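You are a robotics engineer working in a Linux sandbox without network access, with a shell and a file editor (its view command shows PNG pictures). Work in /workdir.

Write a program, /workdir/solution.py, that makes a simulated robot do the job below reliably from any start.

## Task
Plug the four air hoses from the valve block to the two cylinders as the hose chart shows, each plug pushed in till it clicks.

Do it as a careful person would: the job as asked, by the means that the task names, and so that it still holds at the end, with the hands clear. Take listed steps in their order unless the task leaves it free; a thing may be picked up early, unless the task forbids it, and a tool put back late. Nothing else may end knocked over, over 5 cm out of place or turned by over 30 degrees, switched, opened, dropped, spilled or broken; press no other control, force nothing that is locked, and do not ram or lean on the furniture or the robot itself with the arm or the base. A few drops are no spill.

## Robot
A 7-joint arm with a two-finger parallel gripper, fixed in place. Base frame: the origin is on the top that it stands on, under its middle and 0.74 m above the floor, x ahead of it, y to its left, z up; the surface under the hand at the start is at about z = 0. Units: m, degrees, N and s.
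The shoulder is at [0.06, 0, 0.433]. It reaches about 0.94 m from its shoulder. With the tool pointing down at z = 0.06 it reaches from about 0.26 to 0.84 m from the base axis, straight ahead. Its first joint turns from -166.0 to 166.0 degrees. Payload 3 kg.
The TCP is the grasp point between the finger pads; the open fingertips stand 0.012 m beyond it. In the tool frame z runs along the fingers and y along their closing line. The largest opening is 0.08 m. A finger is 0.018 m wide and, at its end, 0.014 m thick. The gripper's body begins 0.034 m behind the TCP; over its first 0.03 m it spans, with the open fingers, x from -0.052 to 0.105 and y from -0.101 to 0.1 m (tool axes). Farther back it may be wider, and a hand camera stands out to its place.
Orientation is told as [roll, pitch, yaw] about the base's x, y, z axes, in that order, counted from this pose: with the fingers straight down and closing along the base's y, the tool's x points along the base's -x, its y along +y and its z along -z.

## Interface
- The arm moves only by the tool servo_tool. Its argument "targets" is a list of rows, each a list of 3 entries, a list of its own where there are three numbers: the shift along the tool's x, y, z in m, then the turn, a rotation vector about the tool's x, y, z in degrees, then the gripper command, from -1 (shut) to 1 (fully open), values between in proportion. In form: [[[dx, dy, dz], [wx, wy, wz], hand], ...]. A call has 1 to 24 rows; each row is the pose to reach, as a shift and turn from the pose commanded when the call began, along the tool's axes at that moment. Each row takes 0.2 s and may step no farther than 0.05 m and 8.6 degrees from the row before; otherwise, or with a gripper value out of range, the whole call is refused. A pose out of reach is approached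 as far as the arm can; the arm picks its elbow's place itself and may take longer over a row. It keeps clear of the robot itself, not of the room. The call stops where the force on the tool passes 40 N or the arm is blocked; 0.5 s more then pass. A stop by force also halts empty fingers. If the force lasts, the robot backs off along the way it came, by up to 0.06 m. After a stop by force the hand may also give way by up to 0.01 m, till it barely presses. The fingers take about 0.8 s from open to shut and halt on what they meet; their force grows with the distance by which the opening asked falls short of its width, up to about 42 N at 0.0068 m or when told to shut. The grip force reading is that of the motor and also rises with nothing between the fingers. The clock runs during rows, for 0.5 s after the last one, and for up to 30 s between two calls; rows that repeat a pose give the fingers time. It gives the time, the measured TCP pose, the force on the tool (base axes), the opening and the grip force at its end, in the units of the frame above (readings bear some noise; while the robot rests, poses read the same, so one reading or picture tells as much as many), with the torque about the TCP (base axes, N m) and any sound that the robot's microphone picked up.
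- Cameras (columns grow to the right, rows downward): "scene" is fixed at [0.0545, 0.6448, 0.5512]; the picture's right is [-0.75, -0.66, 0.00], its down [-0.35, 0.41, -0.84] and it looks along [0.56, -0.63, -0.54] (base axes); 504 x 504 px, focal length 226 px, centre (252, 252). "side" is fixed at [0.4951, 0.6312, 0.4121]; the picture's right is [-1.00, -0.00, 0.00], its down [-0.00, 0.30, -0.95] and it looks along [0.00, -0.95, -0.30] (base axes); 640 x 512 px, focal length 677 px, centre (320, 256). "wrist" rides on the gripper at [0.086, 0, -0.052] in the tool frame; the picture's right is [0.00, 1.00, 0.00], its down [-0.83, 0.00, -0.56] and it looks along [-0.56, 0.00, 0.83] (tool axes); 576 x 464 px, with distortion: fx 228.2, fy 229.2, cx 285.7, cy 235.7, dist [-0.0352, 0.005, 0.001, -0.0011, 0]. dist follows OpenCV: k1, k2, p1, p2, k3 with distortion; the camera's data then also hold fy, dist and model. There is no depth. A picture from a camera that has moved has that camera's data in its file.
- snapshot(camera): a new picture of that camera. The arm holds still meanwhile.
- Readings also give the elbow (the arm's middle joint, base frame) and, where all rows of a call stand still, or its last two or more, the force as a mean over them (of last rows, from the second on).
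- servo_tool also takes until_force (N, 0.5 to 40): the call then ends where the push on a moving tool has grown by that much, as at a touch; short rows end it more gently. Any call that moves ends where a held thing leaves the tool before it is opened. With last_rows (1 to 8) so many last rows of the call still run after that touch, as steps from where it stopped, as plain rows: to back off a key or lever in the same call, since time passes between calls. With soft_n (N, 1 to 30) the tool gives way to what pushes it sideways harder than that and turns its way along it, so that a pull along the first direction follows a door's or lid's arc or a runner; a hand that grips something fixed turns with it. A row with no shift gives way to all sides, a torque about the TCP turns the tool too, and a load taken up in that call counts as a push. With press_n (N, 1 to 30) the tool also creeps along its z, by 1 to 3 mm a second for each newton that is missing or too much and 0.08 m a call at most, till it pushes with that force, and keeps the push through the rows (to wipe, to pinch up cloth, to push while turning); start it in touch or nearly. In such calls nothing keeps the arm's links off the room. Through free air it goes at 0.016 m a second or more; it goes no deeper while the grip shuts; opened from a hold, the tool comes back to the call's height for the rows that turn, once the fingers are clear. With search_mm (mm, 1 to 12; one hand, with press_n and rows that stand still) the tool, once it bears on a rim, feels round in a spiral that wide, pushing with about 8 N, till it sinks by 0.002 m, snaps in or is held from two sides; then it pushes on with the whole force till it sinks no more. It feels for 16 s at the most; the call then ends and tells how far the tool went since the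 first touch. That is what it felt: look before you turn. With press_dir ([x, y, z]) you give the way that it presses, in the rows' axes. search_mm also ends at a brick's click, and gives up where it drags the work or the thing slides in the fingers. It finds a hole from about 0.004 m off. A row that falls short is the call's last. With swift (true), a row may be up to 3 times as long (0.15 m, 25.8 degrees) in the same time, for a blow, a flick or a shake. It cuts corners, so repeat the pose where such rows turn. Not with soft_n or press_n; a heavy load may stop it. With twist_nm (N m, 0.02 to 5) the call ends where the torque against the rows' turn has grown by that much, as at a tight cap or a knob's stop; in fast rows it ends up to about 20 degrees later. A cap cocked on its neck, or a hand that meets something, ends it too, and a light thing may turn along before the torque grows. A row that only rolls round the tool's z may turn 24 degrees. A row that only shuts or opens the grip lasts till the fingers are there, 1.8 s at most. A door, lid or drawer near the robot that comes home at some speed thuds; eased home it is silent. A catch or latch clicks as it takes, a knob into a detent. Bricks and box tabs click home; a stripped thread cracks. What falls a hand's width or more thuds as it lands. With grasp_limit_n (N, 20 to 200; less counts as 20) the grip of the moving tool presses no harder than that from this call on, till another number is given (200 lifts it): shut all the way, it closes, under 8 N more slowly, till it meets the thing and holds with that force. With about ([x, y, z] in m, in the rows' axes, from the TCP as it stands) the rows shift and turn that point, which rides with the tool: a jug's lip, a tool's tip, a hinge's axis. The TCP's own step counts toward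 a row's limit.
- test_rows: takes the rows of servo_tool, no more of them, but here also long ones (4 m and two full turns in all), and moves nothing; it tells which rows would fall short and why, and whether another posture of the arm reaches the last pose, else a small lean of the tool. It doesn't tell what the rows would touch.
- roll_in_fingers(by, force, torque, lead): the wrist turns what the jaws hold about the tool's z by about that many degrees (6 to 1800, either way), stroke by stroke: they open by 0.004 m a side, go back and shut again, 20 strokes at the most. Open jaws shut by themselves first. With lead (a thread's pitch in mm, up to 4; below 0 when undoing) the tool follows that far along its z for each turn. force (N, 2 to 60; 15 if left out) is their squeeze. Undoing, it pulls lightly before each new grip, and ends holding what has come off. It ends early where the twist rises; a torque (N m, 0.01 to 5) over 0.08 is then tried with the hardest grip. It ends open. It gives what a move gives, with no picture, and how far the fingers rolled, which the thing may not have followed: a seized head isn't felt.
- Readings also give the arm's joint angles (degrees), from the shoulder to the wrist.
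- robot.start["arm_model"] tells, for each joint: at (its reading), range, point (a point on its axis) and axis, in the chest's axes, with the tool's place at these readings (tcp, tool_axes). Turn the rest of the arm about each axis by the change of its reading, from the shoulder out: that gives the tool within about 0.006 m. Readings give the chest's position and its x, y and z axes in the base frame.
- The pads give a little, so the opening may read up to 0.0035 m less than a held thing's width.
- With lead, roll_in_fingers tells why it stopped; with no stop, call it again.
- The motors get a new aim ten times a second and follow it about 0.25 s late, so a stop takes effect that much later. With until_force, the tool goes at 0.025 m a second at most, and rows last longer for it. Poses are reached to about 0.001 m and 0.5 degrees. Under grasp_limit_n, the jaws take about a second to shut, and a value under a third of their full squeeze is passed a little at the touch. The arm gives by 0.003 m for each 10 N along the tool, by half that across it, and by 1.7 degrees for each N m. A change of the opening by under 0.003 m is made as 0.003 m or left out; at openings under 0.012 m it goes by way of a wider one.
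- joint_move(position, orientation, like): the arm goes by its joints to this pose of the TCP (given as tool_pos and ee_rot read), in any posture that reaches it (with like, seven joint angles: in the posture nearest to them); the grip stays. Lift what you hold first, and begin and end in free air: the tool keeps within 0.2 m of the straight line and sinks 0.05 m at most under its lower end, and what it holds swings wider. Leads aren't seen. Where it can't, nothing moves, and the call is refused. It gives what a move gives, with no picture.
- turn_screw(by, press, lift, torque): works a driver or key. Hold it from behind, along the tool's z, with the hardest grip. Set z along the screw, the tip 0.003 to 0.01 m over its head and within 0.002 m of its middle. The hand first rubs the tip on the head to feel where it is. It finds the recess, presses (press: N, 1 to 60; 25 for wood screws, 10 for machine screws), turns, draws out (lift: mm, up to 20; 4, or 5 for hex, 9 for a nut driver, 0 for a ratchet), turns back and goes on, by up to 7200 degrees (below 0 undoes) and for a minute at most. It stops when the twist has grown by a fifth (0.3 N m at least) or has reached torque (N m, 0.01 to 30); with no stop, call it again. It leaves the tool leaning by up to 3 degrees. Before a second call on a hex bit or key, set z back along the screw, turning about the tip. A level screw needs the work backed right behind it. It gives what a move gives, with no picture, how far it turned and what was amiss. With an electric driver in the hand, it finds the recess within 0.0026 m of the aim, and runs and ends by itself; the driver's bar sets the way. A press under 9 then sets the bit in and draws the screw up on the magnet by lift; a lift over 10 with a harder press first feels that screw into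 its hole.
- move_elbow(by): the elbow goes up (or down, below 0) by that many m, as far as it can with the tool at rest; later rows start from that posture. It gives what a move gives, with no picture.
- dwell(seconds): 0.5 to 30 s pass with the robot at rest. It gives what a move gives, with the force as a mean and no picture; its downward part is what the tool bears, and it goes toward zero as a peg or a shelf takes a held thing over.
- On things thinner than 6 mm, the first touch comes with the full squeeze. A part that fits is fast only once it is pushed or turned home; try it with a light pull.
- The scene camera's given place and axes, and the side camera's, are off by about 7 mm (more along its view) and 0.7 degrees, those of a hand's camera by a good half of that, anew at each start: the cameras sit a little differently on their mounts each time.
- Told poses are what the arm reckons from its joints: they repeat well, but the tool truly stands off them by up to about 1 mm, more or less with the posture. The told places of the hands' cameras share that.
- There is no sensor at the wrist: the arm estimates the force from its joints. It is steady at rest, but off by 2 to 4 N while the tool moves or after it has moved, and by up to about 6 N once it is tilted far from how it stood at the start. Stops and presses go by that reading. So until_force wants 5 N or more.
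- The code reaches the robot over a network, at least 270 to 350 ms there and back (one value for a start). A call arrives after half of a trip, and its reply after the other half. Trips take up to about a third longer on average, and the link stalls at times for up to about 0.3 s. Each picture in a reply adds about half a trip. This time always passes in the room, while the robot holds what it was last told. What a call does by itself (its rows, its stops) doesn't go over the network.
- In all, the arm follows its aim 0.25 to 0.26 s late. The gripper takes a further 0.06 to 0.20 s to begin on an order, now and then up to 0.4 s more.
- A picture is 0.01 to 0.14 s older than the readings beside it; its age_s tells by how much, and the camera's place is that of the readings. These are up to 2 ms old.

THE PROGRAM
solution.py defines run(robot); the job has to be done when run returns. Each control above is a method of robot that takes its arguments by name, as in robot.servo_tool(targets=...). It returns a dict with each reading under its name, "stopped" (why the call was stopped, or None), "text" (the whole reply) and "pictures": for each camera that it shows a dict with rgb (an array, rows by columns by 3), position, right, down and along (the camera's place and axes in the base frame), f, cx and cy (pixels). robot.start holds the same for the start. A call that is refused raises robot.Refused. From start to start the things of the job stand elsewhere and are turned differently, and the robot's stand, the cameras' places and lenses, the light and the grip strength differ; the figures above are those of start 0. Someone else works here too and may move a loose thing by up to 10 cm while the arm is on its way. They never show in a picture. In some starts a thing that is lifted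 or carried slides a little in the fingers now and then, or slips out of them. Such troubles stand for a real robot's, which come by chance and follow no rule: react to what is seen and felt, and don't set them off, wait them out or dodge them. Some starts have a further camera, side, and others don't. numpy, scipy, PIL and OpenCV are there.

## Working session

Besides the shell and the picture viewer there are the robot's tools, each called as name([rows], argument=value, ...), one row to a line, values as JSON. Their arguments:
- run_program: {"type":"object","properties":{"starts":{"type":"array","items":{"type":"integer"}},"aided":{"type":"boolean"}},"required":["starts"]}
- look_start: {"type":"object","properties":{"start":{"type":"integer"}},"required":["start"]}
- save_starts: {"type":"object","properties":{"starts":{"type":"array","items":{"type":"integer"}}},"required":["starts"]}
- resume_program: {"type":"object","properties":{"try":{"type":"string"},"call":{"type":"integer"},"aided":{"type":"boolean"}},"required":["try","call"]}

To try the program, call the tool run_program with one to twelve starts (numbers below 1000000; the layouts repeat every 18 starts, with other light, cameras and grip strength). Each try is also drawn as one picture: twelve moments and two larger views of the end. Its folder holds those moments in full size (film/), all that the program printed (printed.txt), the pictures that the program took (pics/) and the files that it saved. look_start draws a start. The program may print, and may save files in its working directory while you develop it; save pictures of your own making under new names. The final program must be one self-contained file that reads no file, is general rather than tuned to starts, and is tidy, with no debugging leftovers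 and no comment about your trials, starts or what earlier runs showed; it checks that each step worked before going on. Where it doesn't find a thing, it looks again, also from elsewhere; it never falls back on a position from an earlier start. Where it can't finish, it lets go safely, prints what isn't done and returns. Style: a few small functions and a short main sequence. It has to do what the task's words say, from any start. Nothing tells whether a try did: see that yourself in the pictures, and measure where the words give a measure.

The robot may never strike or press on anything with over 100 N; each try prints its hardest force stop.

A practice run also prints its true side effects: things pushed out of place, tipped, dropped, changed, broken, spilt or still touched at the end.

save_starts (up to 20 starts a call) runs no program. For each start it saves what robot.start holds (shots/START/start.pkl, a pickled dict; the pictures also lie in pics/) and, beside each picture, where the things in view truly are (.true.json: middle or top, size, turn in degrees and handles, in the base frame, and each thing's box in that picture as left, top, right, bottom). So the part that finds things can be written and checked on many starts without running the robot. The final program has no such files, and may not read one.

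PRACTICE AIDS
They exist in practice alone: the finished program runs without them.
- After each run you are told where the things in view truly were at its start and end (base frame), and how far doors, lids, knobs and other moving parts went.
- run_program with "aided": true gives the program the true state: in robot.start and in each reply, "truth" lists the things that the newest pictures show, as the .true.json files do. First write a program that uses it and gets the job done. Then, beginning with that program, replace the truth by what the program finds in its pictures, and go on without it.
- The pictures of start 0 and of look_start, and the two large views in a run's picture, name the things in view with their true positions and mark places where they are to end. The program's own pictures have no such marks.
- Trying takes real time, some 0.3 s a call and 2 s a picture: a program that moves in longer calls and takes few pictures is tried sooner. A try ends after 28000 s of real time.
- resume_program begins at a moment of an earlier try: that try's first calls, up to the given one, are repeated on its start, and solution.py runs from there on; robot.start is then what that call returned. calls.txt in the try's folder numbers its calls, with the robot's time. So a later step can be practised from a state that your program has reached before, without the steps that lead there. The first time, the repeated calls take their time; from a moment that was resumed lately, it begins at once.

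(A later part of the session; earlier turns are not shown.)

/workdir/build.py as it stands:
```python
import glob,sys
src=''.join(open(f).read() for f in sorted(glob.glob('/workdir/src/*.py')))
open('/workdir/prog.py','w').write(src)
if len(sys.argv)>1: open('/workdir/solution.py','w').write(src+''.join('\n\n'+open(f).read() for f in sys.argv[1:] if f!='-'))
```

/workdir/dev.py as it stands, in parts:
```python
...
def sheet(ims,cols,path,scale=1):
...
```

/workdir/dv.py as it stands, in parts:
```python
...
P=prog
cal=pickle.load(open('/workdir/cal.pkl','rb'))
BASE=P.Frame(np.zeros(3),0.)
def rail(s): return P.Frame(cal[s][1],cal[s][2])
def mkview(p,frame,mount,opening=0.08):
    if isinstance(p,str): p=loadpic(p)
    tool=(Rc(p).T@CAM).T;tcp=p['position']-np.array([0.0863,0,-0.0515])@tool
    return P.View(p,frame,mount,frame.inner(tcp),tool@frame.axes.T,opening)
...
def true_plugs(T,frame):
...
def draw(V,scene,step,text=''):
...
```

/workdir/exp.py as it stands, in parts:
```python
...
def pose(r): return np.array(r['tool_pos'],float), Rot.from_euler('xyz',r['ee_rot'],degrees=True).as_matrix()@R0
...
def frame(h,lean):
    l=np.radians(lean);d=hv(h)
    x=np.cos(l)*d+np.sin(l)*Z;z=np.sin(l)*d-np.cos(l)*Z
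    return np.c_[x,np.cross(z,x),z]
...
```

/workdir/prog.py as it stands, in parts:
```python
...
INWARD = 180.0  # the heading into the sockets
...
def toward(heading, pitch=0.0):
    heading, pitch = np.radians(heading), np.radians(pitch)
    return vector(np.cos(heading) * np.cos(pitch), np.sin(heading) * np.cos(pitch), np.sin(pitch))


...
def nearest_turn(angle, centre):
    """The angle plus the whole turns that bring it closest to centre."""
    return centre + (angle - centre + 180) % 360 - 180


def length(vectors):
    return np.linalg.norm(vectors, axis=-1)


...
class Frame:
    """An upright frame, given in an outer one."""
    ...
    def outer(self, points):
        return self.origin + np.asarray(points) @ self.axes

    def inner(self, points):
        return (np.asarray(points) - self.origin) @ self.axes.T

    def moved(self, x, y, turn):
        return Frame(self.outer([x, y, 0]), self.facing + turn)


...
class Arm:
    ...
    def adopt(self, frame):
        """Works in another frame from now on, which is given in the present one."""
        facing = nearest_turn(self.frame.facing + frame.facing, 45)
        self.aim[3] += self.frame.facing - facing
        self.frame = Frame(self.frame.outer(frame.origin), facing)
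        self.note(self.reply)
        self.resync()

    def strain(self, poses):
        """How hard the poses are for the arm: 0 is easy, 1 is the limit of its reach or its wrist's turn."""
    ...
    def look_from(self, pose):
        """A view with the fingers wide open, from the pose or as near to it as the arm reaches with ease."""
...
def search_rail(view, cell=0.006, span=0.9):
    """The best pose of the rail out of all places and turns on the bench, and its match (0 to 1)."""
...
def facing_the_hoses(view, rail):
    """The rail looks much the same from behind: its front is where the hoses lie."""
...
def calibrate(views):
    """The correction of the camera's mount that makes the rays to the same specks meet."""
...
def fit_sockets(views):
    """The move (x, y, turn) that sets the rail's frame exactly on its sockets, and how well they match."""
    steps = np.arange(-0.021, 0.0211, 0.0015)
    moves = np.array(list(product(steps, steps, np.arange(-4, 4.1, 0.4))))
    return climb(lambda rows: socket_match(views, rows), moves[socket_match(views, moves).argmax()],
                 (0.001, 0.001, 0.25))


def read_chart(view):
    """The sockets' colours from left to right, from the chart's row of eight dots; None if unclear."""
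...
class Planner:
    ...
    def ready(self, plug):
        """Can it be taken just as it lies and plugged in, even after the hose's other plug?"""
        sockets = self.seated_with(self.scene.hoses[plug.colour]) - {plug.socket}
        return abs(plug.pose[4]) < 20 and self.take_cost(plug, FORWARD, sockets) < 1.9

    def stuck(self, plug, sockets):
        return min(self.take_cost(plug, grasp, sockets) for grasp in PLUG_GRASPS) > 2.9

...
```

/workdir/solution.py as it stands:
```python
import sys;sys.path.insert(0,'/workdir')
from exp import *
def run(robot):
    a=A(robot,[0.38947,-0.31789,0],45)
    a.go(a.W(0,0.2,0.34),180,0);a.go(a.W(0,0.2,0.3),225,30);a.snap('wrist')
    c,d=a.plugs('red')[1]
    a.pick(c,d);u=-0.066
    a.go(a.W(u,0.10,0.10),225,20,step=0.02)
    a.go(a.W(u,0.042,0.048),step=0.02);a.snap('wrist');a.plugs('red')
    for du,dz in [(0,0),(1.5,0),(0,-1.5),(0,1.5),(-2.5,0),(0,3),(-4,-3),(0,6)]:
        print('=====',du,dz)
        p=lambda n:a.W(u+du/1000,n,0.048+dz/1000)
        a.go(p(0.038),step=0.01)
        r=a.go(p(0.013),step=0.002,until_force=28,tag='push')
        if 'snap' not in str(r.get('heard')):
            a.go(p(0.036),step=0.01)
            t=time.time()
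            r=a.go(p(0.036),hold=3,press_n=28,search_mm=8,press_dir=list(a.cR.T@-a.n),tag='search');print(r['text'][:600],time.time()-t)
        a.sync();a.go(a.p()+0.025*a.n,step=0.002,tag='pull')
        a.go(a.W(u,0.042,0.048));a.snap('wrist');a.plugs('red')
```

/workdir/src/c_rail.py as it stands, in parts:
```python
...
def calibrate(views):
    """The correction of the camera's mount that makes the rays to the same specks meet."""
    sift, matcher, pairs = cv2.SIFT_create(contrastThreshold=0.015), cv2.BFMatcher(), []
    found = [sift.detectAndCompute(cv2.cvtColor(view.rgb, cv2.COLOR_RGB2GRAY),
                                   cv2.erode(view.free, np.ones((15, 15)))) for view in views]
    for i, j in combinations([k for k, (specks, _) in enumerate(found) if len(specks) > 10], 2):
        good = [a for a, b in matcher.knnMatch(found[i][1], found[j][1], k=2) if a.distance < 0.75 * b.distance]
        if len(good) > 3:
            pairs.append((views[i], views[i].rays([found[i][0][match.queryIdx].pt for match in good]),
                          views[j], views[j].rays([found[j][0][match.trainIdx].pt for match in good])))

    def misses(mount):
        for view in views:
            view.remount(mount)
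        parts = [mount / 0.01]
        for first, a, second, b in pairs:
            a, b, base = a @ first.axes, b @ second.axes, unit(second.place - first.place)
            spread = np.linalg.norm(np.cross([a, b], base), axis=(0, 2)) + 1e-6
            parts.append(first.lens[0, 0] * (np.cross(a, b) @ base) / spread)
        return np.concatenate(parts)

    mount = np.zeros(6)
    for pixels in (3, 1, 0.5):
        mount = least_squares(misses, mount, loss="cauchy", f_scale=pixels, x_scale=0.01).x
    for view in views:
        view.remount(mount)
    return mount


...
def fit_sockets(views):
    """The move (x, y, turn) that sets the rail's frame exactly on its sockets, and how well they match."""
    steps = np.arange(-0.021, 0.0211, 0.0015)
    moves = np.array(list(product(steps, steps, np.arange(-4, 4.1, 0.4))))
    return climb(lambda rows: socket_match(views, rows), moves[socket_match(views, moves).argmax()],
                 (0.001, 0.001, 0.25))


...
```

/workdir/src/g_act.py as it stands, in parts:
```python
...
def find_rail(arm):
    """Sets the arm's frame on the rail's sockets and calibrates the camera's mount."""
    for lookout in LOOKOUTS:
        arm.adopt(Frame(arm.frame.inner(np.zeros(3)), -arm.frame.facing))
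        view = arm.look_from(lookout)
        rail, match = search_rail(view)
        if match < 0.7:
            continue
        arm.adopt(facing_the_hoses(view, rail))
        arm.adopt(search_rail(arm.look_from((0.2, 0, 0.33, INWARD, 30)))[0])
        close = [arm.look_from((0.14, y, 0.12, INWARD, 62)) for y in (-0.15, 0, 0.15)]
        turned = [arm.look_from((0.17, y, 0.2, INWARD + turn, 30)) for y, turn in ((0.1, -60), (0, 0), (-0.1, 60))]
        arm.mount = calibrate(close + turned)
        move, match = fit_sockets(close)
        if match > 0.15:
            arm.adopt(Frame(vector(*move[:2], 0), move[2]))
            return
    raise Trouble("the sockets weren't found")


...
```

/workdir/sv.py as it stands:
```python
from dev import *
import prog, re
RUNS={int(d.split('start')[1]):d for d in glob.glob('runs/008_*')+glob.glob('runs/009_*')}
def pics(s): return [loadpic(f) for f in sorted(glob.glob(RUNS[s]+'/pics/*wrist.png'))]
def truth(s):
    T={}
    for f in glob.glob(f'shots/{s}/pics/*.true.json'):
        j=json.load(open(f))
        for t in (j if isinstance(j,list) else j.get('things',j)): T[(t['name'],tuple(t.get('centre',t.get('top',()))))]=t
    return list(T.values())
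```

View /workdir/v/a.png

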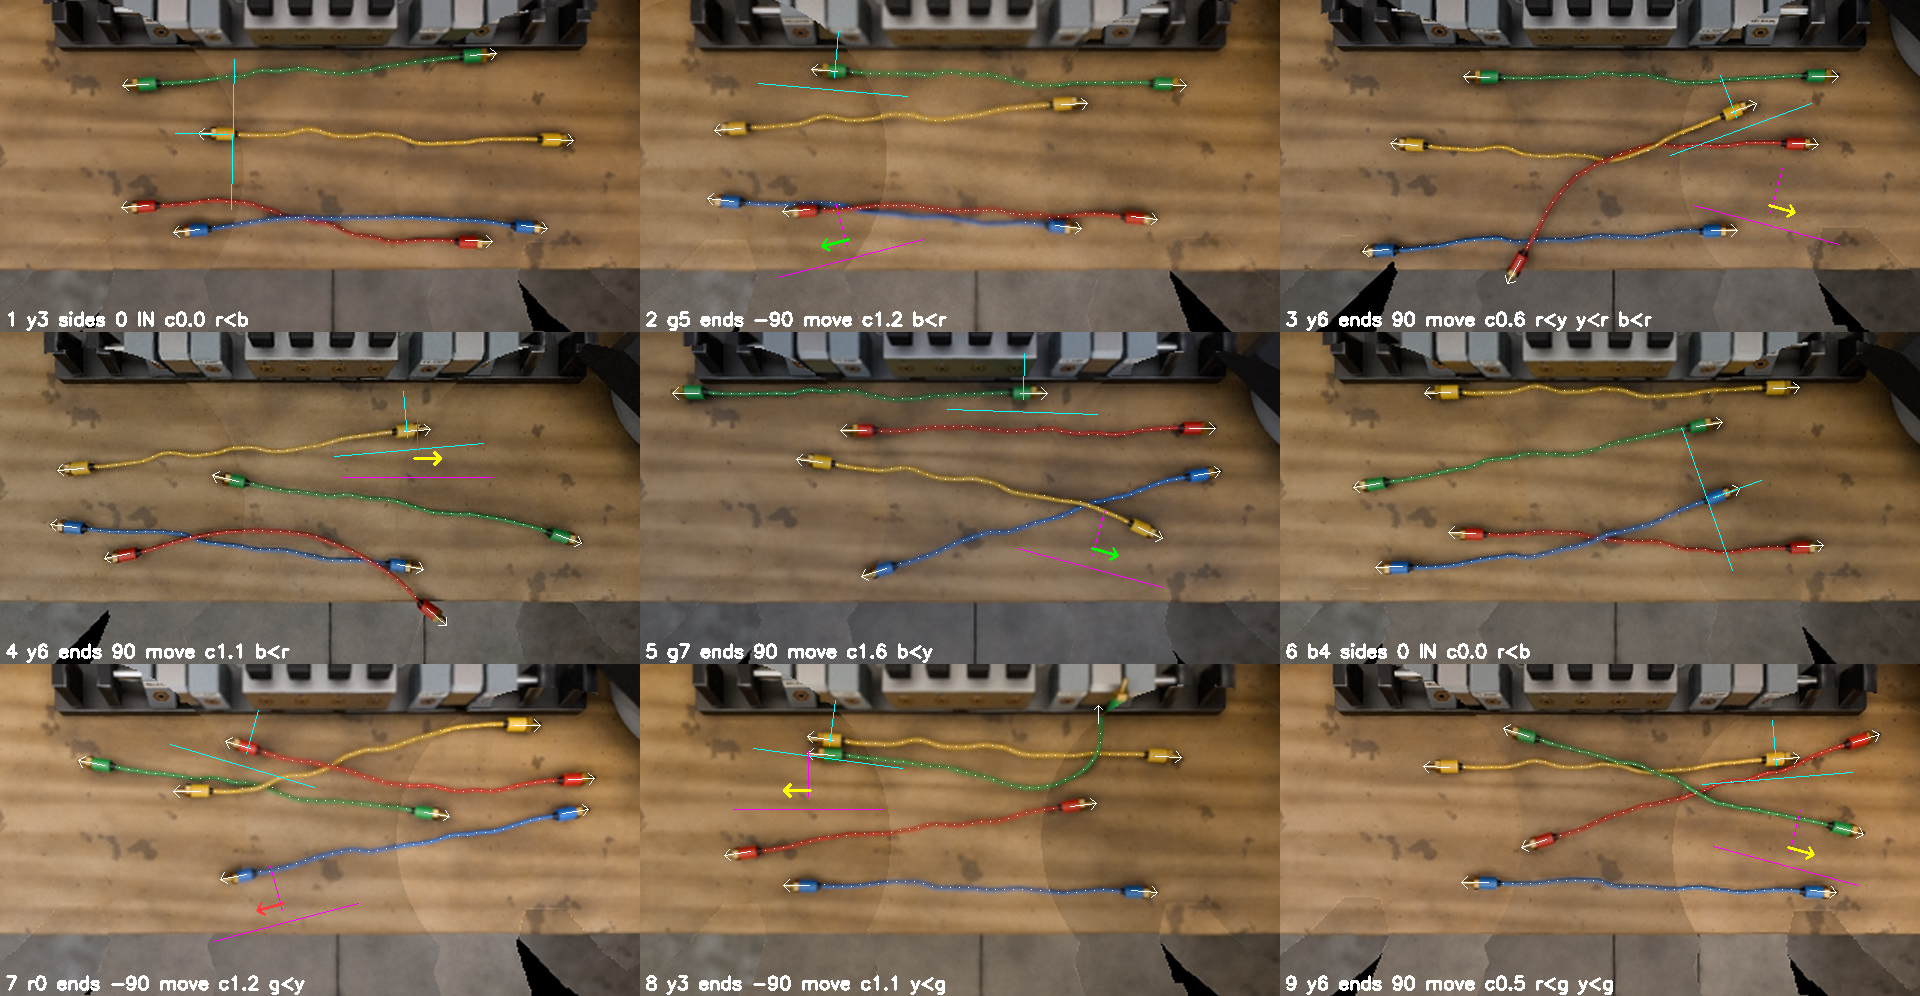

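View /workdir/v/b.png

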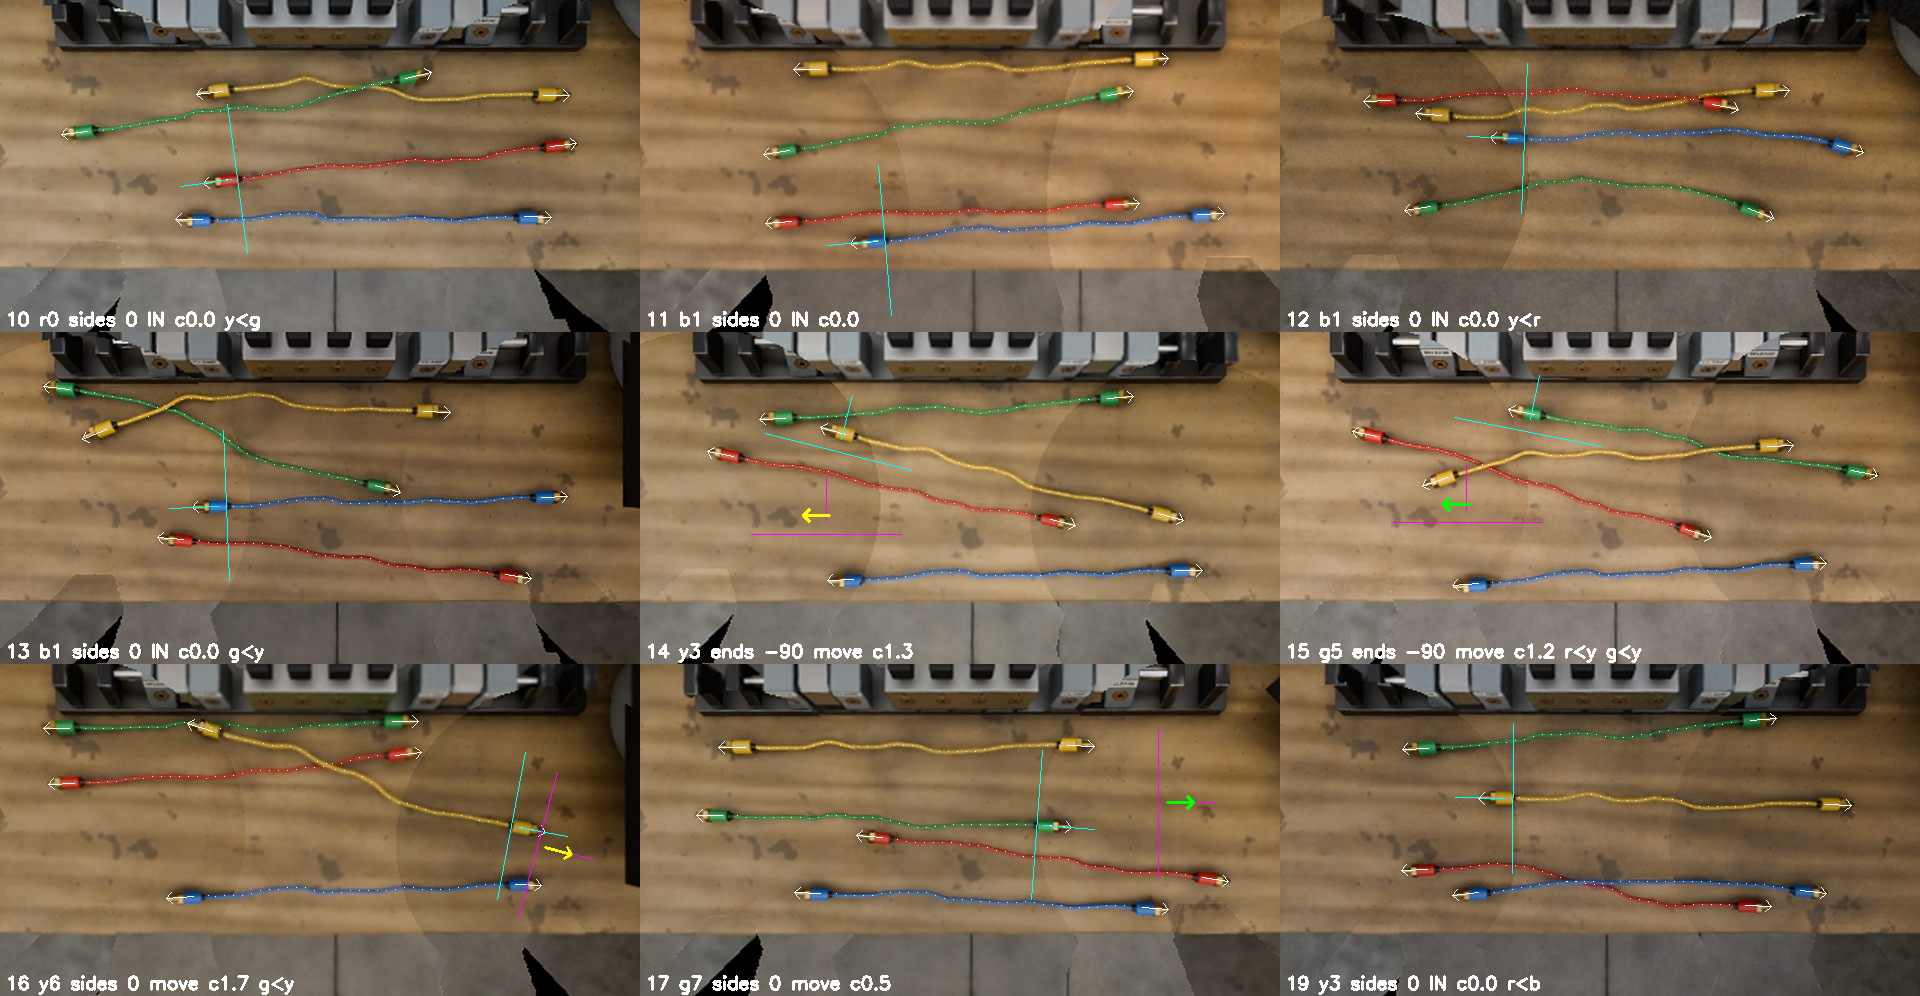

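View /workdir/start0/pics/000_scene.png

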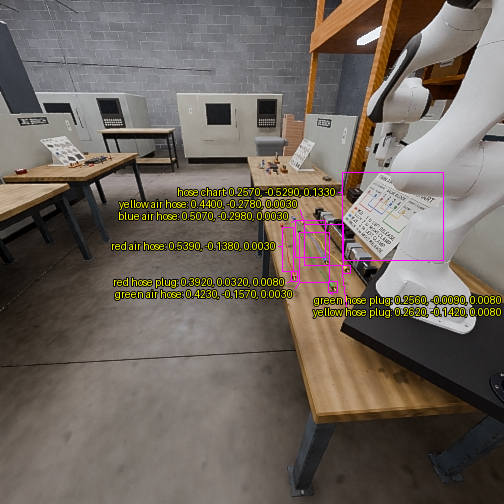

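```bash
cd /workdir && python3 build.py && cat > t10.py <<'EOF'
from dv import *
import time
for s in sorted(RUNS):
    ps=pics(s);t=time.time()
    v=mkview(ps[1],BASE,np.zeros(6));r,m=P.search_rail(v);r=P.facing_the_hoses(v,r);R=rail(s)
    e=lambda f:'%s %.1f'%(np.round(R.inner(f.origin)[:2]*1000,1),P.nearest_turn(f.facing-R.facing,0))
    o='%d %.2f %s'%(s,m,e(r));t1=time.time()-t
    v=mkview(ps[2],r,np.zeros(6));r2,m=P.search_rail(v);r2=P.Frame(r.outer(r2.origin),r.facing+r2.facing);o+=' | %.2f %s'%(m,e(r2))
    V=[mkview(ps[k],r2,np.zeros(6)) for k in (4,5,6,7,10)];mount=P.calibrate(V)
    mv,m=P.fit_sockets(V[:3]);r3=r2.moved(*mv);o+=' | %.2f %s'%(m,e(r3))
    print(o,''.join(c[0] for c in P.read_chart(mkview(ps[3],r3,mount)) or '?'),'%.1f %.1f'%(t1,time.time()-t))
EOF
python3 t10.py; head -c 2500 runs/010_start0/printed.txt
```

```text
1 0.92 [-1.7 -7.2] 0.1 | 0.96 [-58.9  -3. ] -179.9 | 0.13 [-41.  -23.2] -179.2 rbrybgyg 0.3 2.4
2 0.90 [0.4 0. ] 1.6 | 0.93 [-10.3  -3.4] 0.1 | 0.35 [-1.8  0. ] 0.0 rbrybgyg 0.3 2.3
3 0.94 [-6.9  5.2] 1.7 | 0.94 [-13.9  -3.7] 0.2 | 0.12 [ -1.7 -12.9] 1.0 rbrybgyg 0.4 2.2
4 0.96 [15.   0.8] 0.1 | 0.96 [9.8 1.6] 0.1 | 0.55 [-1.  -0.3] -0.1 rbrybgyg 0.4 2.2
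5 0.92 [14.1  1.9] -1.4 | 0.93 [15.3  1.9] 0.1 | 0.64 [0.1 0. ] 0.0 rbrybgyg 0.4 2.3
6 0.97 [-6.6 -2.3] -0.0 | 0.97 [ 0.3 -5.7] -0.0 | 0.37 [ 2.8 -0.9] 0.2 rbrybgyg 0.3 2.7
7 0.93 [11.6  6.4] 0.0 | 0.95 [2.1 0.7] 1.5 | 0.27 [-3.9 -0.3] -0.1 rbrybgyg 0.4 2.5
8 0.91 [11.9 13.1] -0.1 | 0.91 [ 4.8 -1.4] -0.1 | 0.18 [-5.6 -1. ] -0.0 rbrybgyg 0.3 2.3
9 0.90 [8.1 0.7] 0.0 | 0.95 [10.  -7.2] 0.0 | 0.19 [-4.7  2.4] -0.1 rbrybgyg 0.3 2.5
10 0.92 [2.3 5. ] 1.4 | 0.95 [-0.8  1.9] 2.9 | 0.16 [-7.5  2.6] -0.1 rbrybgyg 0.4 2.3
11 0.93 [1.2 7.7] 1.5 | 0.97 [0. 1.] 1.5 | 0.32 [-0.1  0.1] -0.0 rbrybgyg 0.4 2.3
12 0.93 [15.3  9.6] -0.1 | 0.94 [3.7 2.9] 1.4 | 0.12 [18.2  0.7] 0.1 rbrybgyg 0.3 2.5
13 0.84 [-3.5  4.9] -0.1 | 0.95 [-3.5 -4. ] -0.1 | 0.22 [-6.1 -2.9] 0.1 rbrybgyg 0.4 2.1
14 0.92 [-12.2   1.5] 0.1 | 0.97 [ 1.8 -6.4] -1.4 | 0.12 [-15.3 -13.8] 0.8 rbrybgyg 0.3 2.4
15 0.94 [-4.5  4.1] 1.4 | 0.98 [-2.1  0.9] -1.6 | 0.46 [-2.4 -0.2] 0.0 rbrybgyg 0.4 2.3
16 0.80 [5.1 5. ] 1.5 | 0.97 [0.3 2.7] 1.5 | 0.40 [-2.2 -0.8] -0.1 rbrybgyg 0.4 2.3
17 0.96 [ 2.3 -3.6] -1.5 | 0.99 [6.5 3.8] -1.5 | 0.12 [-12.2  13.3] 1.1 rbrybgyg 0.4 2.4
19 0.93 [15.6  1.6] -1.6 | 0.96 [14.3  1.5] -0.1 | 0.27 [2.7 1.8] 0.1 rbrybgyg 0.3 2.3
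 e[ 0.  -0.4  0.6] 0.0 3.3 [  0.  199.6 340.6] [0.0, 0.0, 0.0] F [-0.3 -2.8 -1.5] w 0.0801 0.1 q [-40, -1, 19, 134, 0, 47, -21]  
 e[ 0.  -0.2  0.4] 0.4 5.7 [  0.  199.8 300.4] [0.1, 30.1, 45.4] F [ 2.2 -1.3 -1.7] w 0.0801 0.0 q [-36, 13, 24, 123, -33, 67, -38]  
  plug red [-194.3  217.1    8. ] [-1.   -0.06  0.  ] tilt 90 yaw -53.0
  plug red [238.6 248.6   8. ] [1.   0.09 0.  ] tilt 90 yaw -58.0
 e[ 0.1 -1.4  0.2] 0.3 10.0 [235.8 246.9 115.7] [-0.2, 20.1, -50.4] F [ 0.4 -0.5 -2.5] w 0.0302 0.0 q [-29, 20, 27, 155, 15, 21, 32]  
 e[ 0.1 -0.7  0.3] 0.2 12.6 [235.7 247.6  35.8] [-0.2, 20.1, -50.2] F [ 0.8 -0.3 -0.8] w 0.0302 0.0 q [-25, 37, 20, 149, 9, 10, 34]  
 e[-0.2 -0.5  0.3] 0.4 14.1 [235.4 247.8  15.8] [-0.3, 20.2, -50.2] F [-0.2  0.5 -4.1] w 0.0302 0.0 q [-24, 41, 18, 147, 9, 8, 34]  
grip 15.9 [235.3 247.8  16.1] [-0.2, 20.1, -50.2] F [-0.2  0.4 -4. ] w 0.0171 42.0 q [-24, 41, 18, 147, 9, 8, 34]  
 e[ 0.1 -0.7  0.4] 0.2 18.9 [235.7 247.6 105.9] [-0.2, 20.1, -50.2] F [ 0.1 -1.4 -4.6] w 0.0171 42.2 q [-30, 23, 26, 155, 13, 20, 33]  
 e[-0.2 -0.3  0.1] 0.3 24.2 [-66.2  99.7 100.1] [0.2, 20.1, 45.2] F [ 2.  -0.4 -1.4] w 0.0171 41.6 q [-37, 37, 6, 120, -42, 36, -40]  
 e[-0.   0.2  0.5] 0.2 26.0 [-66.   42.2  48.5] [0.1, 20.1, 45.1] F [ 1.1 -2.  -0.5] w 0.0171 42.2 q [-39, 43, 1, 119, -47, 29, -39]  
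  plug red [-265.6  204.7    8. ] [-0.71 -0.71  0.  ] tilt 90 yaw -161.0
  plug red [-66.2  39.1  41. ] [-0. -1.  0.] tilt 90 yaw -43.0
===== 0 0
 e[0.6 0.1 0.2] 0.2 27.7 [-65.4  38.1  48.2] [0.1, 20.1, 45.1] F [ 1.1  0.5 -2.1] w 0.0171 42.4 q [-39, 43, 1, 119, -48, 28, -39]  
push e[0.2 7.9 0.3] 0.6 31.1 [-65.8  20.9  48.3] [0.1, 19.6, 45.4] F [ 2.7 15.8 -4.8] w 0.0171 42.4 q [-42, 43, 1, 120, -49, 27, -40]  {'heard': 'snap'}
pull e[-0.7 -8.2 -0.2] 0.5 34.6 [-66.5  37.8  48.1] [-0.3, 20.2, 44.6] F [ 2.1 -0.9 -3.6] w 0.0171 41.6 q [-40, 43, 1, 119, -49, 29, -38]  {'heard': 'pop'}
 e[-0.2 -7.8 -0.1] 0.5 35.7 [-66.2  34.2  47.9] [-0.3, 20.2, 44.5] F [ 0.3  1.  -2.8] w 0.0171 41.9 q [-40, 43, 1, 119, -49, 28, -38]  
  plug red [-266.3  205.4    8. ] [-0.71 -0.71  0.  ] tilt 90 yaw -153.0
  plug red [-66.2  30.6  40. ] [-0. -1.  0.] tilt 90 yaw -113.0
===== 1.5 0
 e[-1.2 -6.4  0.1] 0.4 37.4 [-65.7  31.6  48.1] [-0.4, 20.0, 44.8] F [-3.5  4.4 -3.8] w 0.0171 42.1 q [-40, 43, 1, 120, -49, 28, -38]  
push e[-1.1  7.5  0.3] 0.6 40.9 [-65.6  20.5  48.3] [-0.2, 19.5, 45.3] F [-0.9 30.1 -7.8] w 0.0171 42.0 q [-42, 43, 1, 120, -49, 27, -40]  {'heard': 'snap'}
pull e[ -
```

```bash
cd /workdir && cat > t11.py <<'EOF'
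from dv import *
import time
np.set_printoptions(precision=1,suppress=True,linewidth=200)
for s in sorted(RUNS):
    ps=pics(s);R=rail(s)
    o='%d %s'%(s,cal[s][0]*[1e3,1e3,1e3,57,57,57])
    for ks in (None,(4,5,6,7,10),(4,5,6,2,7,10),(4,5,6,2,3,7,8,9,10)):
        V=[mkview(ps[k],R,cal[s][0]) for k in ks or (4,5,6)]
        mount=P.calibrate(V) if ks else cal[s][0]
        mv,m=P.fit_sockets(V[:3]);o+=' | %.2f %s'%(m,mv*[1e3,1e3,1])
        if ks and len(ks)==5: o+=str((mount-cal[s][0])*[1e3,1e3,1e3,57,57,57])
    print(o)
EOF
python3 t11.py; cat runs/008_start1/solution.py | tail -30
```

```text
1 [ 1.3  0.7 -2.5  0.  -0.4 -0.6] | 0.56 [-0.1  0.1  0. ] | 0.06 [ 4.4 11.4 -0.3][ -5.7 -83.3 -22.9  15.5  -0.3  -0.1] | 0.57 [-0.6  0.3  0. ] | 0.56 [-0.4  0.1  0. ]
2 [-0.8 -0.5  6.2  0.5  0.2 -0.6] | 0.42 [ 0.1 -0.1  0. ] | 0.40 [-0.8 -0.1  0. ][-0.6 -4.9 -1.3  1.1 -0.1 -0.1] | 0.42 [-0.1  0.  -0. ] | 0.42 [-0.1 -0.1  0. ]
3 [ 0.8  3.5  9.2  0.3  0.3 -0.4] | 0.71 [-0.1  0.  -0. ] | 0.12 [ -1.7 -12.9   1.1][  0.1 -75.3 -18.2  23.1   0.2   0.1] | 0.71 [-0.2  0.4 -0.1] | 0.71 [-0.1  0.1 -0. ]
4 [ 3.5 -2.6  0.5 -0.1  0.5  0.2] | 0.72 [0.1 0.1 0. ] | 0.56 [-1.1 -0.4 -0.1][ -2.7 -19.1  -6.4   4.5  -0.5  -0.3] | 0.72 [-0.1  0.1  0. ] | 0.72 [-0.1  0.1  0. ]
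5 [-0.9 -0.5 -3.9 -0.1  0.2 -0. ] | 0.65 [ 0.1 -0.1  0. ] | 0.64 [0.1 0.1 0. ][-0.1  0.6  0.3 -0.1 -0.  -0.1] | 0.64 [0.1 0.  0.1] | 0.65 [-0.1 -0.1  0. ]
6 [ 4.3 -3.   1.5  0.4 -0.  -0. ] | 0.63 [-0.1 -0.1  0. ] | 0.39 [ 2.3 -1.1  0.2][ -0.1 -47.7  -8.4  12.3   0.2   0.1] | 0.63 [-0.1  0.1  0. ] | 0.63 [-0.1  0.   0. ]
7 [ 1.2  0.7 -0.2 -0.3  0.1  0.1] | 0.55 [ 0.  -0.1 -0. ] | 0.29 [-3.9 -0.1 -0.1][ -1.8 -24.3  -7.4   5.3  -0.4  -0.3] | 0.55 [-0.1  0.2 -0. ] | 0.55 [ 0.  -0.1 -0. ]
8 [ -1.    2.6 -14.    0.5   0.1  -0.2] | 0.47 [-0.1  0.1 -0. ] | 0.46 [-1.5 -0.3 -0. ][ 0.7 -7.5 -1.8  1.5  0.2  0.1] | 0.47 [-0.3  0.  -0. ] | 0.47 [-0.1  0.1 -0. ]
9 [ 2.4  2.9 -8.8 -0.2 -0.3 -0.3] | 0.62 [-0.1  0.1  0. ] | 0.24 [-3.9  0.2 -0.1][  0.2 -27.5  -9.5   5.8   0.    0. ] | 0.61 [-0.1  0.1  0. ] | 0.61 [-0.1  0.1  0. ]
10 [-3.4  4.3  0.6 -0.2 -0.1 -0.2] | 0.65 [-0.1 -0.1  0. ] | 0.17 [-7.4  2.2 -0.1][  2.9 -30.7 -13.6   6.5   0.8   0.4] | 0.66 [-0.6  0.  -0. ] | 0.66 [-0.3 -0.1  0. ]
11 [ 2.  -1.  -2.3  0.3  0.2  0. ] | 0.32 [-0.1  0.1  0. ] | 0.32 [-0.1  0.1 -0. ][-0.2  0.1 -0.1 -0.  -0.  -0. ] | 0.32 [-0.1  0.1 -0. ] | 0.32 [-0.1  0.1 -0. ]
12 [-2.2 -1.2  3.  -0.1  0.2  0.2] | 0.58 [-0.1 -0.1 -0. ] | 0.11 [-1.7 13.3  0.9][  0.7 -73.3 -19.7  21.5   0.2  -0. ] | 0.58 [-0.1  0.  -0. ] | 0.58 [ 0.  -0.1 -0. ]
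13 [ 0.   2.7 -0.9  0.1 -0.2 -0.4] | 0.71 [-0.1 -0.1  0. ] | 0.23 [-6.1 -2.6  0.1][ -2.1 -29.5 -10.1   6.2  -0.3  -0.1] | 0.70 [ 0.4 -0.2  0. ] | 0.71 [0.1 0.  0. ]
14 [ 3.9  1.4  3.1  0.  -0.2  0.1] | 0.63 [-0.1 -0.1  0. ] | 0.12 [-15.3 -13.6   0.7][ -5.  -75.9 -19.9  19.4  -0.4  -0.1] | 0.63 [-0.2 -0.1  0. ] | 0.63 [-0.1 -0.1  0. ]
15 [ 0.1 -2.3  6.   0.6  0.2 -0.1] | 0.65 [-0.1  0.  -0. ] | 0.47 [-2.4 -0.3  0.1][  1.2 -12.1  -3.7   2.7   0.3   0.2] | 0.64 [-0.4 -0.1  0. ] | 0.66 [-0.1  0.  -0. ]
16 [-2.3 -0.3  0.   0.3 -0.1 -0.2] | 0.52 [0.1 0.1 0. ] | 0.42 [-2.2 -0.7 -0.1][ -0.6 -17.6  -5.5   3.9  -0.   -0. ] | 0.52 [-0.2 -0.1  0. ] | 0.52 [-0.1  0.   0. ]
17 [ 0.6  0.3  4.5 -0.2  0.4  0.1] | 0.67 [0.1 0.1 0.1] | 0.12 [-12.2  13.4   1. ][  1.2 -69.6 -16.6  18.7   0.   -0.1] | 0.67 [0.3 0.2 0.1] | 0.67 [0.1 0.1 0. ]
19 [-5.7 -6.5 -2.   0.  -0.3  0.2] | 0.64 [-0.1  0.  -0. ] | 0.26 [2.4 1.9 0.1][  4.3 -61.3 -11.8  15.    0.7   0.3] | 0.64 [-0.1 -0.1 -0. ] | 0.64 [-0.1  0.  -0. ]
def refine_rail(view, rail):
    """The nearby pose that matches the picture best, and how well (0 to 1)."""
    moved = lambda x: Rail(rail.to_base(x[0] / 100, x[1] / 100, 0), rail.facing + x[2])
    fit = minimize(lambda x: -rail_match(view, moved(x)), np.zeros(3), method="Nelder-Mead",
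                   options={"initial_simplex": np.vstack([np.zeros(3), np.eye(3)]) - 0.25, "xatol": 0.02})
    return moved(fit.x), -fit.fun


def facing_the_hoses(view, rail):
    """The rail looks much the same from behind: its front is where the hoses lie."""
    def hose_share(candidate):
        area = grid(np.arange(-0.3, 0.3, 0.002), np.arange(0.01, 0.28, 0.002))
        points = candidate.to_base(area[..., 0], area[..., 1], 0.003)
        on_wood = cv2.blur(view.sample("wood", points), (15, 15)) > 0.5
        return sum((view.sample(colour, points) * on_wood).sum() for colour in ("red", "blue", "green"))
    return max(rail, Rail(rail.to_base(0, -0.055, 0), rail.facing + 180), key=hose_share)



def run(robot):
    arm=Arm(robot)
    arm.move(np.array([0.45,0,0.46]),180,25)
    v=arm.look();rail,s=refine_rail(v,facing_the_hoses(v,search_rail(v)));print(rail,s)
    h=nearest_turn(rail.facing+180,225)
    arm.move(rail.to_base(0,0.2,0.33),h,30)
    v=arm.look();rail,s=refine_rail(v,facing_the_hoses(v,search_rail(v)));print(rail,s)
    h=nearest_turn(rail.facing+180,225)
    for u,n,z,dh,l in [(0,0.2,0.3,0,72),(-0.15,0.14,0.12,0,62),(0,0.14,0.12,0,62),(0.15,0.14,0.12,0,62),(0.1,0.17,0.2,-60,30),(0.17,0.21,0.2,0,28),(-0.17,0.21,0.2,0,28),(-0.1,0.17,0.2,60,30)]:
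        ok=arm.move(rail.to_base(u,n,z),h+dh,l);arm.look()
        if not ok: print(u,n,z,arm.reply['stopped'])
```

```bash
cd /workdir && python3 - <<'EOF'
import re
p='src/c_rail.py';s=open(p).read()
s=s.replace("""        mount = least_squares(misses, mount, loss="cauchy", f_scale=pixels, x_scale=0.01).x""","""        mount = least_squares(misses, mount, bounds=(-0.025, 0.025), loss="cauchy", f_scale=pixels, x_scale=0.01).x""")
s=s.replace("steps = np.arange(-0.021, 0.0211, 0.0015)","steps = np.arange(-0.027, 0.0271, 0.0015)")
open(p,'w').write(s)
p='src/g_act.py';s=open(p).read()
s=s.replace("""        arm.adopt(search_rail(arm.look_from((0.2, 0, 0.33, INWARD, 30)))[0])
""","""        above = arm.look_from((0.2, 0, 0.33, INWARD, 30))
""")
s=s.replace("""calibrate(close + turned)""","""calibrate([above] + close + turned)""")
s=s.replace("if match > 0.15:","if match > 0.22:")
open(p,'w').write(s)
EOF
cat > dbg.py <<'EOF'
# ---- development only
import sys as _sys, pickle as _pickle, time as _time, traceback as _tb
_sys.path.insert(0, '/workdir')
import dv as _dv
_log = open('log.txt', 'w', buffering=1)
_S = {'n': 0, 'pics': 0, 'calls': 0, 'T': {}}
def _p(*a): print(*a, file=_log)
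def _pp(*a): print(*a); _p('##', *a)
_mm = _dv.mm
def _wrap(obj, name, before=None, after=None):
    isdict = isinstance(obj, dict); f = obj[name] if isdict else getattr(obj, name)
    def g(*a, **k):
        if before: before(*a, **k)
        r = f(*a, **k)
        if after: after(r, *a, **k)
        return r
    if isdict: obj[name] = g
    else: setattr(obj, name, g)
def _after_follow(ok, arm, *st, **k):
    r = arm.reply; want = st[-1]
    _p('  t%.0f' % r['time'], _mm(want), 'e', np.round((arm.tcp - want[:3]) * 1e3, 1), 'F', np.round(arm.frame.axes @ r['wrist_force'], 0), 'w%.1f' % (r['width'] * 1e3),
       'q', [round(a) for a in r['joint angles']], 's%.1f' % arm.strain(want), {a: b for a, b in k.items() if a not in ('step', 'hold', 'press_dir')} or '', r['stopped'] or '', r.get('heard') or '')
    if r['stopped'] and 'press_n' not in k: _pp('    STOP', _mm(want), np.round(arm.tcp * 1e3), r['stopped'][:90])
    if r.get('heard') and 'press_n' not in k: _pp('    HEARD', r['heard'], _mm(want))
_wrap(Arm, 'follow', after=_after_follow)
class _Rob:
    def __init__(s, r): s._r = r; s.start = r.start; s.Refused = r.Refused
    def __getattr__(s, n):
        def f(**k):
            q = getattr(s._r, n)(**k); _S['calls'] += 1
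            if n == 'snapshot':
                _S['pics'] += 1; _S['T'] = q.get('truth', [])
            return q
        return f
def _after_look(v, arm):
    v.k = _S['pics']; v.T = _S['T']; _p('  pic', v.k, 'call', _S['calls'])
_wrap(Arm, 'look', after=_after_look)
def _truth_near(arm, colour, pose):
    T = [q for c, q in _dv.true_plugs(_S['T'], arm.frame) if c == colour]
    if not T or pose is None: return ''
    q = min(T, key=lambda q: length(q[:3] - pose[:3])); e = pose - q
    return 'err al %.1f ac %.1f z %.1f h %.0f p %.0f' % (e[:3] @ toward(q[3]) * 1e3, e[:3] @ toward(q[3] + 90) * 1e3, e[2] * 1e3, nearest_turn(e[3], 0), e[4])
def _after_scene(r, scene, views, *a):
    scene.views = views
_wrap(Scene, '__init__', after=_after_scene)
def _after_next(step, pl):
    sc = pl.scene; _S['n'] += 1
    im = _dv.draw(sc.views, sc, step, '%d' % _S['n']); cv2.imwrite('step%02d.png' % _S['n'], im[..., ::-1])
    _pickle.dump(dict(frame=(pl.arm.frame.origin, pl.arm.frame.facing), mount=pl.arm.mount, pics=[v.k for v in sc.views], clicked=sc.clicked, failures=dict(pl.failures)), open('step%02d.pkl' % _S['n'], 'wb'))
    st = ' '.join(p.colour[0] + ('H' if p.home else '?' if not p.match else 'R' if pl.ready(p) else 'S' if pl.stuck(p, sc.clicked) else 'm') for p in sc.plugs)
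    _pp('%d t%.0f call %d' % (_S['n'], pl.arm.reply['time'], _S['calls']), st, step and '| %s%d %s %d %s -> %s' % (step.plug.colour[0], step.plug.socket, step.grasp.kind, step.grasp.turn, _mm(step.held), 'IN' if step.goal is None else _mm(step.goal)))
_wrap(Planner, 'next_step', after=_after_next)
_G = globals()
_wrap(_G, 'look_closely', after=lambda r, arm, step, *a: _pp('    close: none') if r is None else _p('## close', _mm(r), _truth_near(arm, step.plug.colour, r)))
_wrap(_G, 'take', after=lambda r, arm, *a: r or _pp('    take failed'))
_wrap(_G, 'carry', after=lambda r, arm, *a: r or _pp('    carry failed w %.1f' % (arm.width * 1e3)))
_wrap(_G, 'push_home', after=lambda r, arm, *a: r or _pp('    push failed'))
_wrap(_G, 'fit_sockets', after=lambda r, *a: _p('## sockets', r))
_wrap(_G, 'calibrate', after=lambda r, *a: _p('## mount', np.round(r * 1e3, 1)))
_run = run
def run(robot):
    try: _run(_Rob(robot))
    except Exception: _pp(_tb.format_exc())
    try:
        sc = _S.get('last')
        if sc: cv2.imwrite('step99.png', _dv.draw(sc.views, sc, None, 'end')[..., ::-1])
    except Exception: pass
    _pp('steps', _S['n'], 'calls', _S['calls'])
_wrap(Scene, '__init__', after=lambda r, scene, *a: _S.update(last=scene))
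EOF
cat > show.py <<'EOF'
import sys,glob
from dev import *
d=glob.glob('/workdir/runs/%s'%sys.argv[1])[0]
fs=sorted(glob.glob(d+'/step*.png'))
if len(sys.argv)>2: fs=fs[int(sys.argv[2])-1:int(sys.argv[3])]
sheet([cv2.imread(f)[...,::-1] for f in fs[:18]],3,'/workdir/v/a.png',0.85 if len(fs)>12 else 1)
EOF
python3 build.py dbg.py && python3 -c "import solution"; rm -f log.txt
```

```text
(no output)
```

run_program(starts=[11], aided=true)

```text
start 11: the program ran to its end; ended at 1377 s after 821 calls; force stops 0; side effects: none; picture: runs/011_start11/film.png
truly, at the start (base frame, m): blue air hose middle [0.592, -0.111, 0.003]; blue hose plug middle [0.763, -0.255, 0.008], turned -47.0 degrees; blue hose plug middle [0.421, 0.034, 0.008], turned -45.0 degrees; red air hose middle [0.658, -0.205, 0.003]; red hose plug middle [0.825, -0.355, 0.008], turned -45.0 degrees; red hose plug middle [0.491, -0.056, 0.008], turned -50.0 degrees; green air hose middle [0.577, -0.294, 0.003]; green hose plug middle [0.76, -0.423, 0.008], turned -39.0 degrees; green hose plug middle [0.394, -0.165, 0.008], turned -37.0 degrees; yellow air hose middle [0.491, -0.318, 0.003]; yellow hose plug middle [0.654, -0.472, 0.008], turned -57.0 degrees; yellow hose plug middle [0.328, -0.165, 0.008], turned -51.0 degrees
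truly, at the end (base frame, m): blue air hose middle [0.621, -0.302, 0.02]; blue hose plug middle [0.596, -0.439, 0.04], turned -84.0 degrees; blue hose plug middle [0.487, -0.33, 0.04], turned 136.0 degrees; red air hose middle [0.658, -0.205, 0.003]; red hose plug middle [0.825, -0.355, 0.008], turned -47.0 degrees; red hose plug middle [0.491, -0.056, 0.008], turned -53.0 degrees; green air hose middle [0.577, -0.294, 0.003]; green hose plug middle [0.76, -0.423, 0.008], turned -39.0 degrees; green hose plug middle [0.394, -0.165, 0.008], turned -37.0 degrees; yellow air hose middle [0.516, -0.207, 0.006]; yellow hose plug middle [0.63, -0.4, 0.008], turned -157.0 degrees; yellow hose plug middle [0.396, -0.018, 0.008], turned 31.0 degrees
] -> [ 195.0  300.0   8.0   75   0]
22 t745 call 447 rS rR yS yR bH bH gS gm | y6 sides 0 [ 194.4  299.0   8.0   74   0] -> [ 165.0  300.0   8.0   75   0]
23 t779 call 467 rS rR yS yR bH bH gS gm | y6 sides 0 [ 165.6  299.2   8.0   74   0] -> [ 195.0  300.0   8.0   75   0]
24 t813 call 487 rS rR yS yR bH bH gS gm | y6 sides 0 [ 195.1  298.9   8.0   73   0] -> [ 165.0  300.0   8.0   75   0]
25 t847 call 507 rS rR yS yR bH bH gS gm | y6 sides 0 [ 161.7  299.8   8.0   76   0] -> [ 135.0  300.0   8.0   75   0]
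    STOP [ 134.5  298.1  16.2   75  15] [134. 298.  18.] stopped in row 5: the force on the tool changed by as much as was asked; the commanded pos
26 t881 call 527 rS rR yS yR bH bH gS gm | y6 sides 0 [ 138.5  298.8   8.0   75   0] -> [ 165.0  300.0   8.0   75   0]
27 t914 call 547 rS rR yS yR bH bH gS gm | y6 sides 0 [ 165.7  299.0   8.0   73   0] -> [ 195.0  300.0   8.0   75   0]
28 t948 call 567 rS rR yS yR bH bH gS gm | y6 sides 0 [ 195.1  298.6   8.0   71   0] -> [ 165.0  300.0   8.0   75   0]
29 t982 call 587 rS rR yS yR bH bH gS gm | y6 sides 0 [ 165.8  297.8   8.1   74   0] -> [ 195.0  300.0   8.0   75   0]
30 t1015 call 607 rS rR yS yR bH bH gS gm | y6 sides 0 [ 194.4  297.6   8.0   73   0] -> [ 165.0  300.0   8.0   75   0]
31 t1049 call 627 rS rR yS yR bH bH gS gm | y6 sides 0 [ 165.0  297.5   8.0   75   0] -> [ 195.0  300.0   8.0   75   0]
32 t1082 call 647 rS rR yS yR bH bH gS gm | y6 sides 0 [ 194.8  298.4   8.0   73   0] -> [ 165.0  300.0   8.0   75   0]
33 t1116 call 667 rS rR yS yR bH bH gS gm | y6 sides 0 [ 165.8  298.5   8.0   75   0] -> [ 195.0  300.0   8.0   75   0]
34 t1150 call 687 rS rR yS yR bH bH gS gm | y6 sides 0 [ 194.3  297.4   8.0   73   0] -> [ 165.0  300.0   8.0   75   0]
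35 t1184 call 707 rS rR yS yR bH bH gS gm | y6 sides 0 [ 166.3  299.5   8.0   75   0] -> [ 195.0  300.0   8.0   75   0]
36 t1217 call 727 rS rR yS yR bH bH gS gm | y6 sides 0 [ 194.4  298.6   8.0   73   0] -> [ 165.0  300.0   8.0   75   0]
37 t1251 call 747 rS rR yS yR bH bH gS gm | y6 sides 0 [ 163.6  299.8   8.0   76   0] -> [ 195.0  300.0   8.0   75   0]
38 t1285 call 767 rS rR yS yR bH bH gS gm | y6 sides 0 [ 194.6  298.4   8.0   73   0] -> [ 165.0  300.0   8.0   75   0]
39 t1319 call 787 rS rR yS yR bH bH gS gm | y6 sides 0 [ 167.5  297.9   8.0   76   0] -> [ 195.0  300.0   8.0   75   0]
40 t1352 call 807 rS rR yS yR bH bH gS gm | y6 sides 0 [ 195.2  298.9   8.0   72   0] -> [ 165.0  300.0   8.0   75   0]
Not done: too many steps
steps 40 calls 821
```

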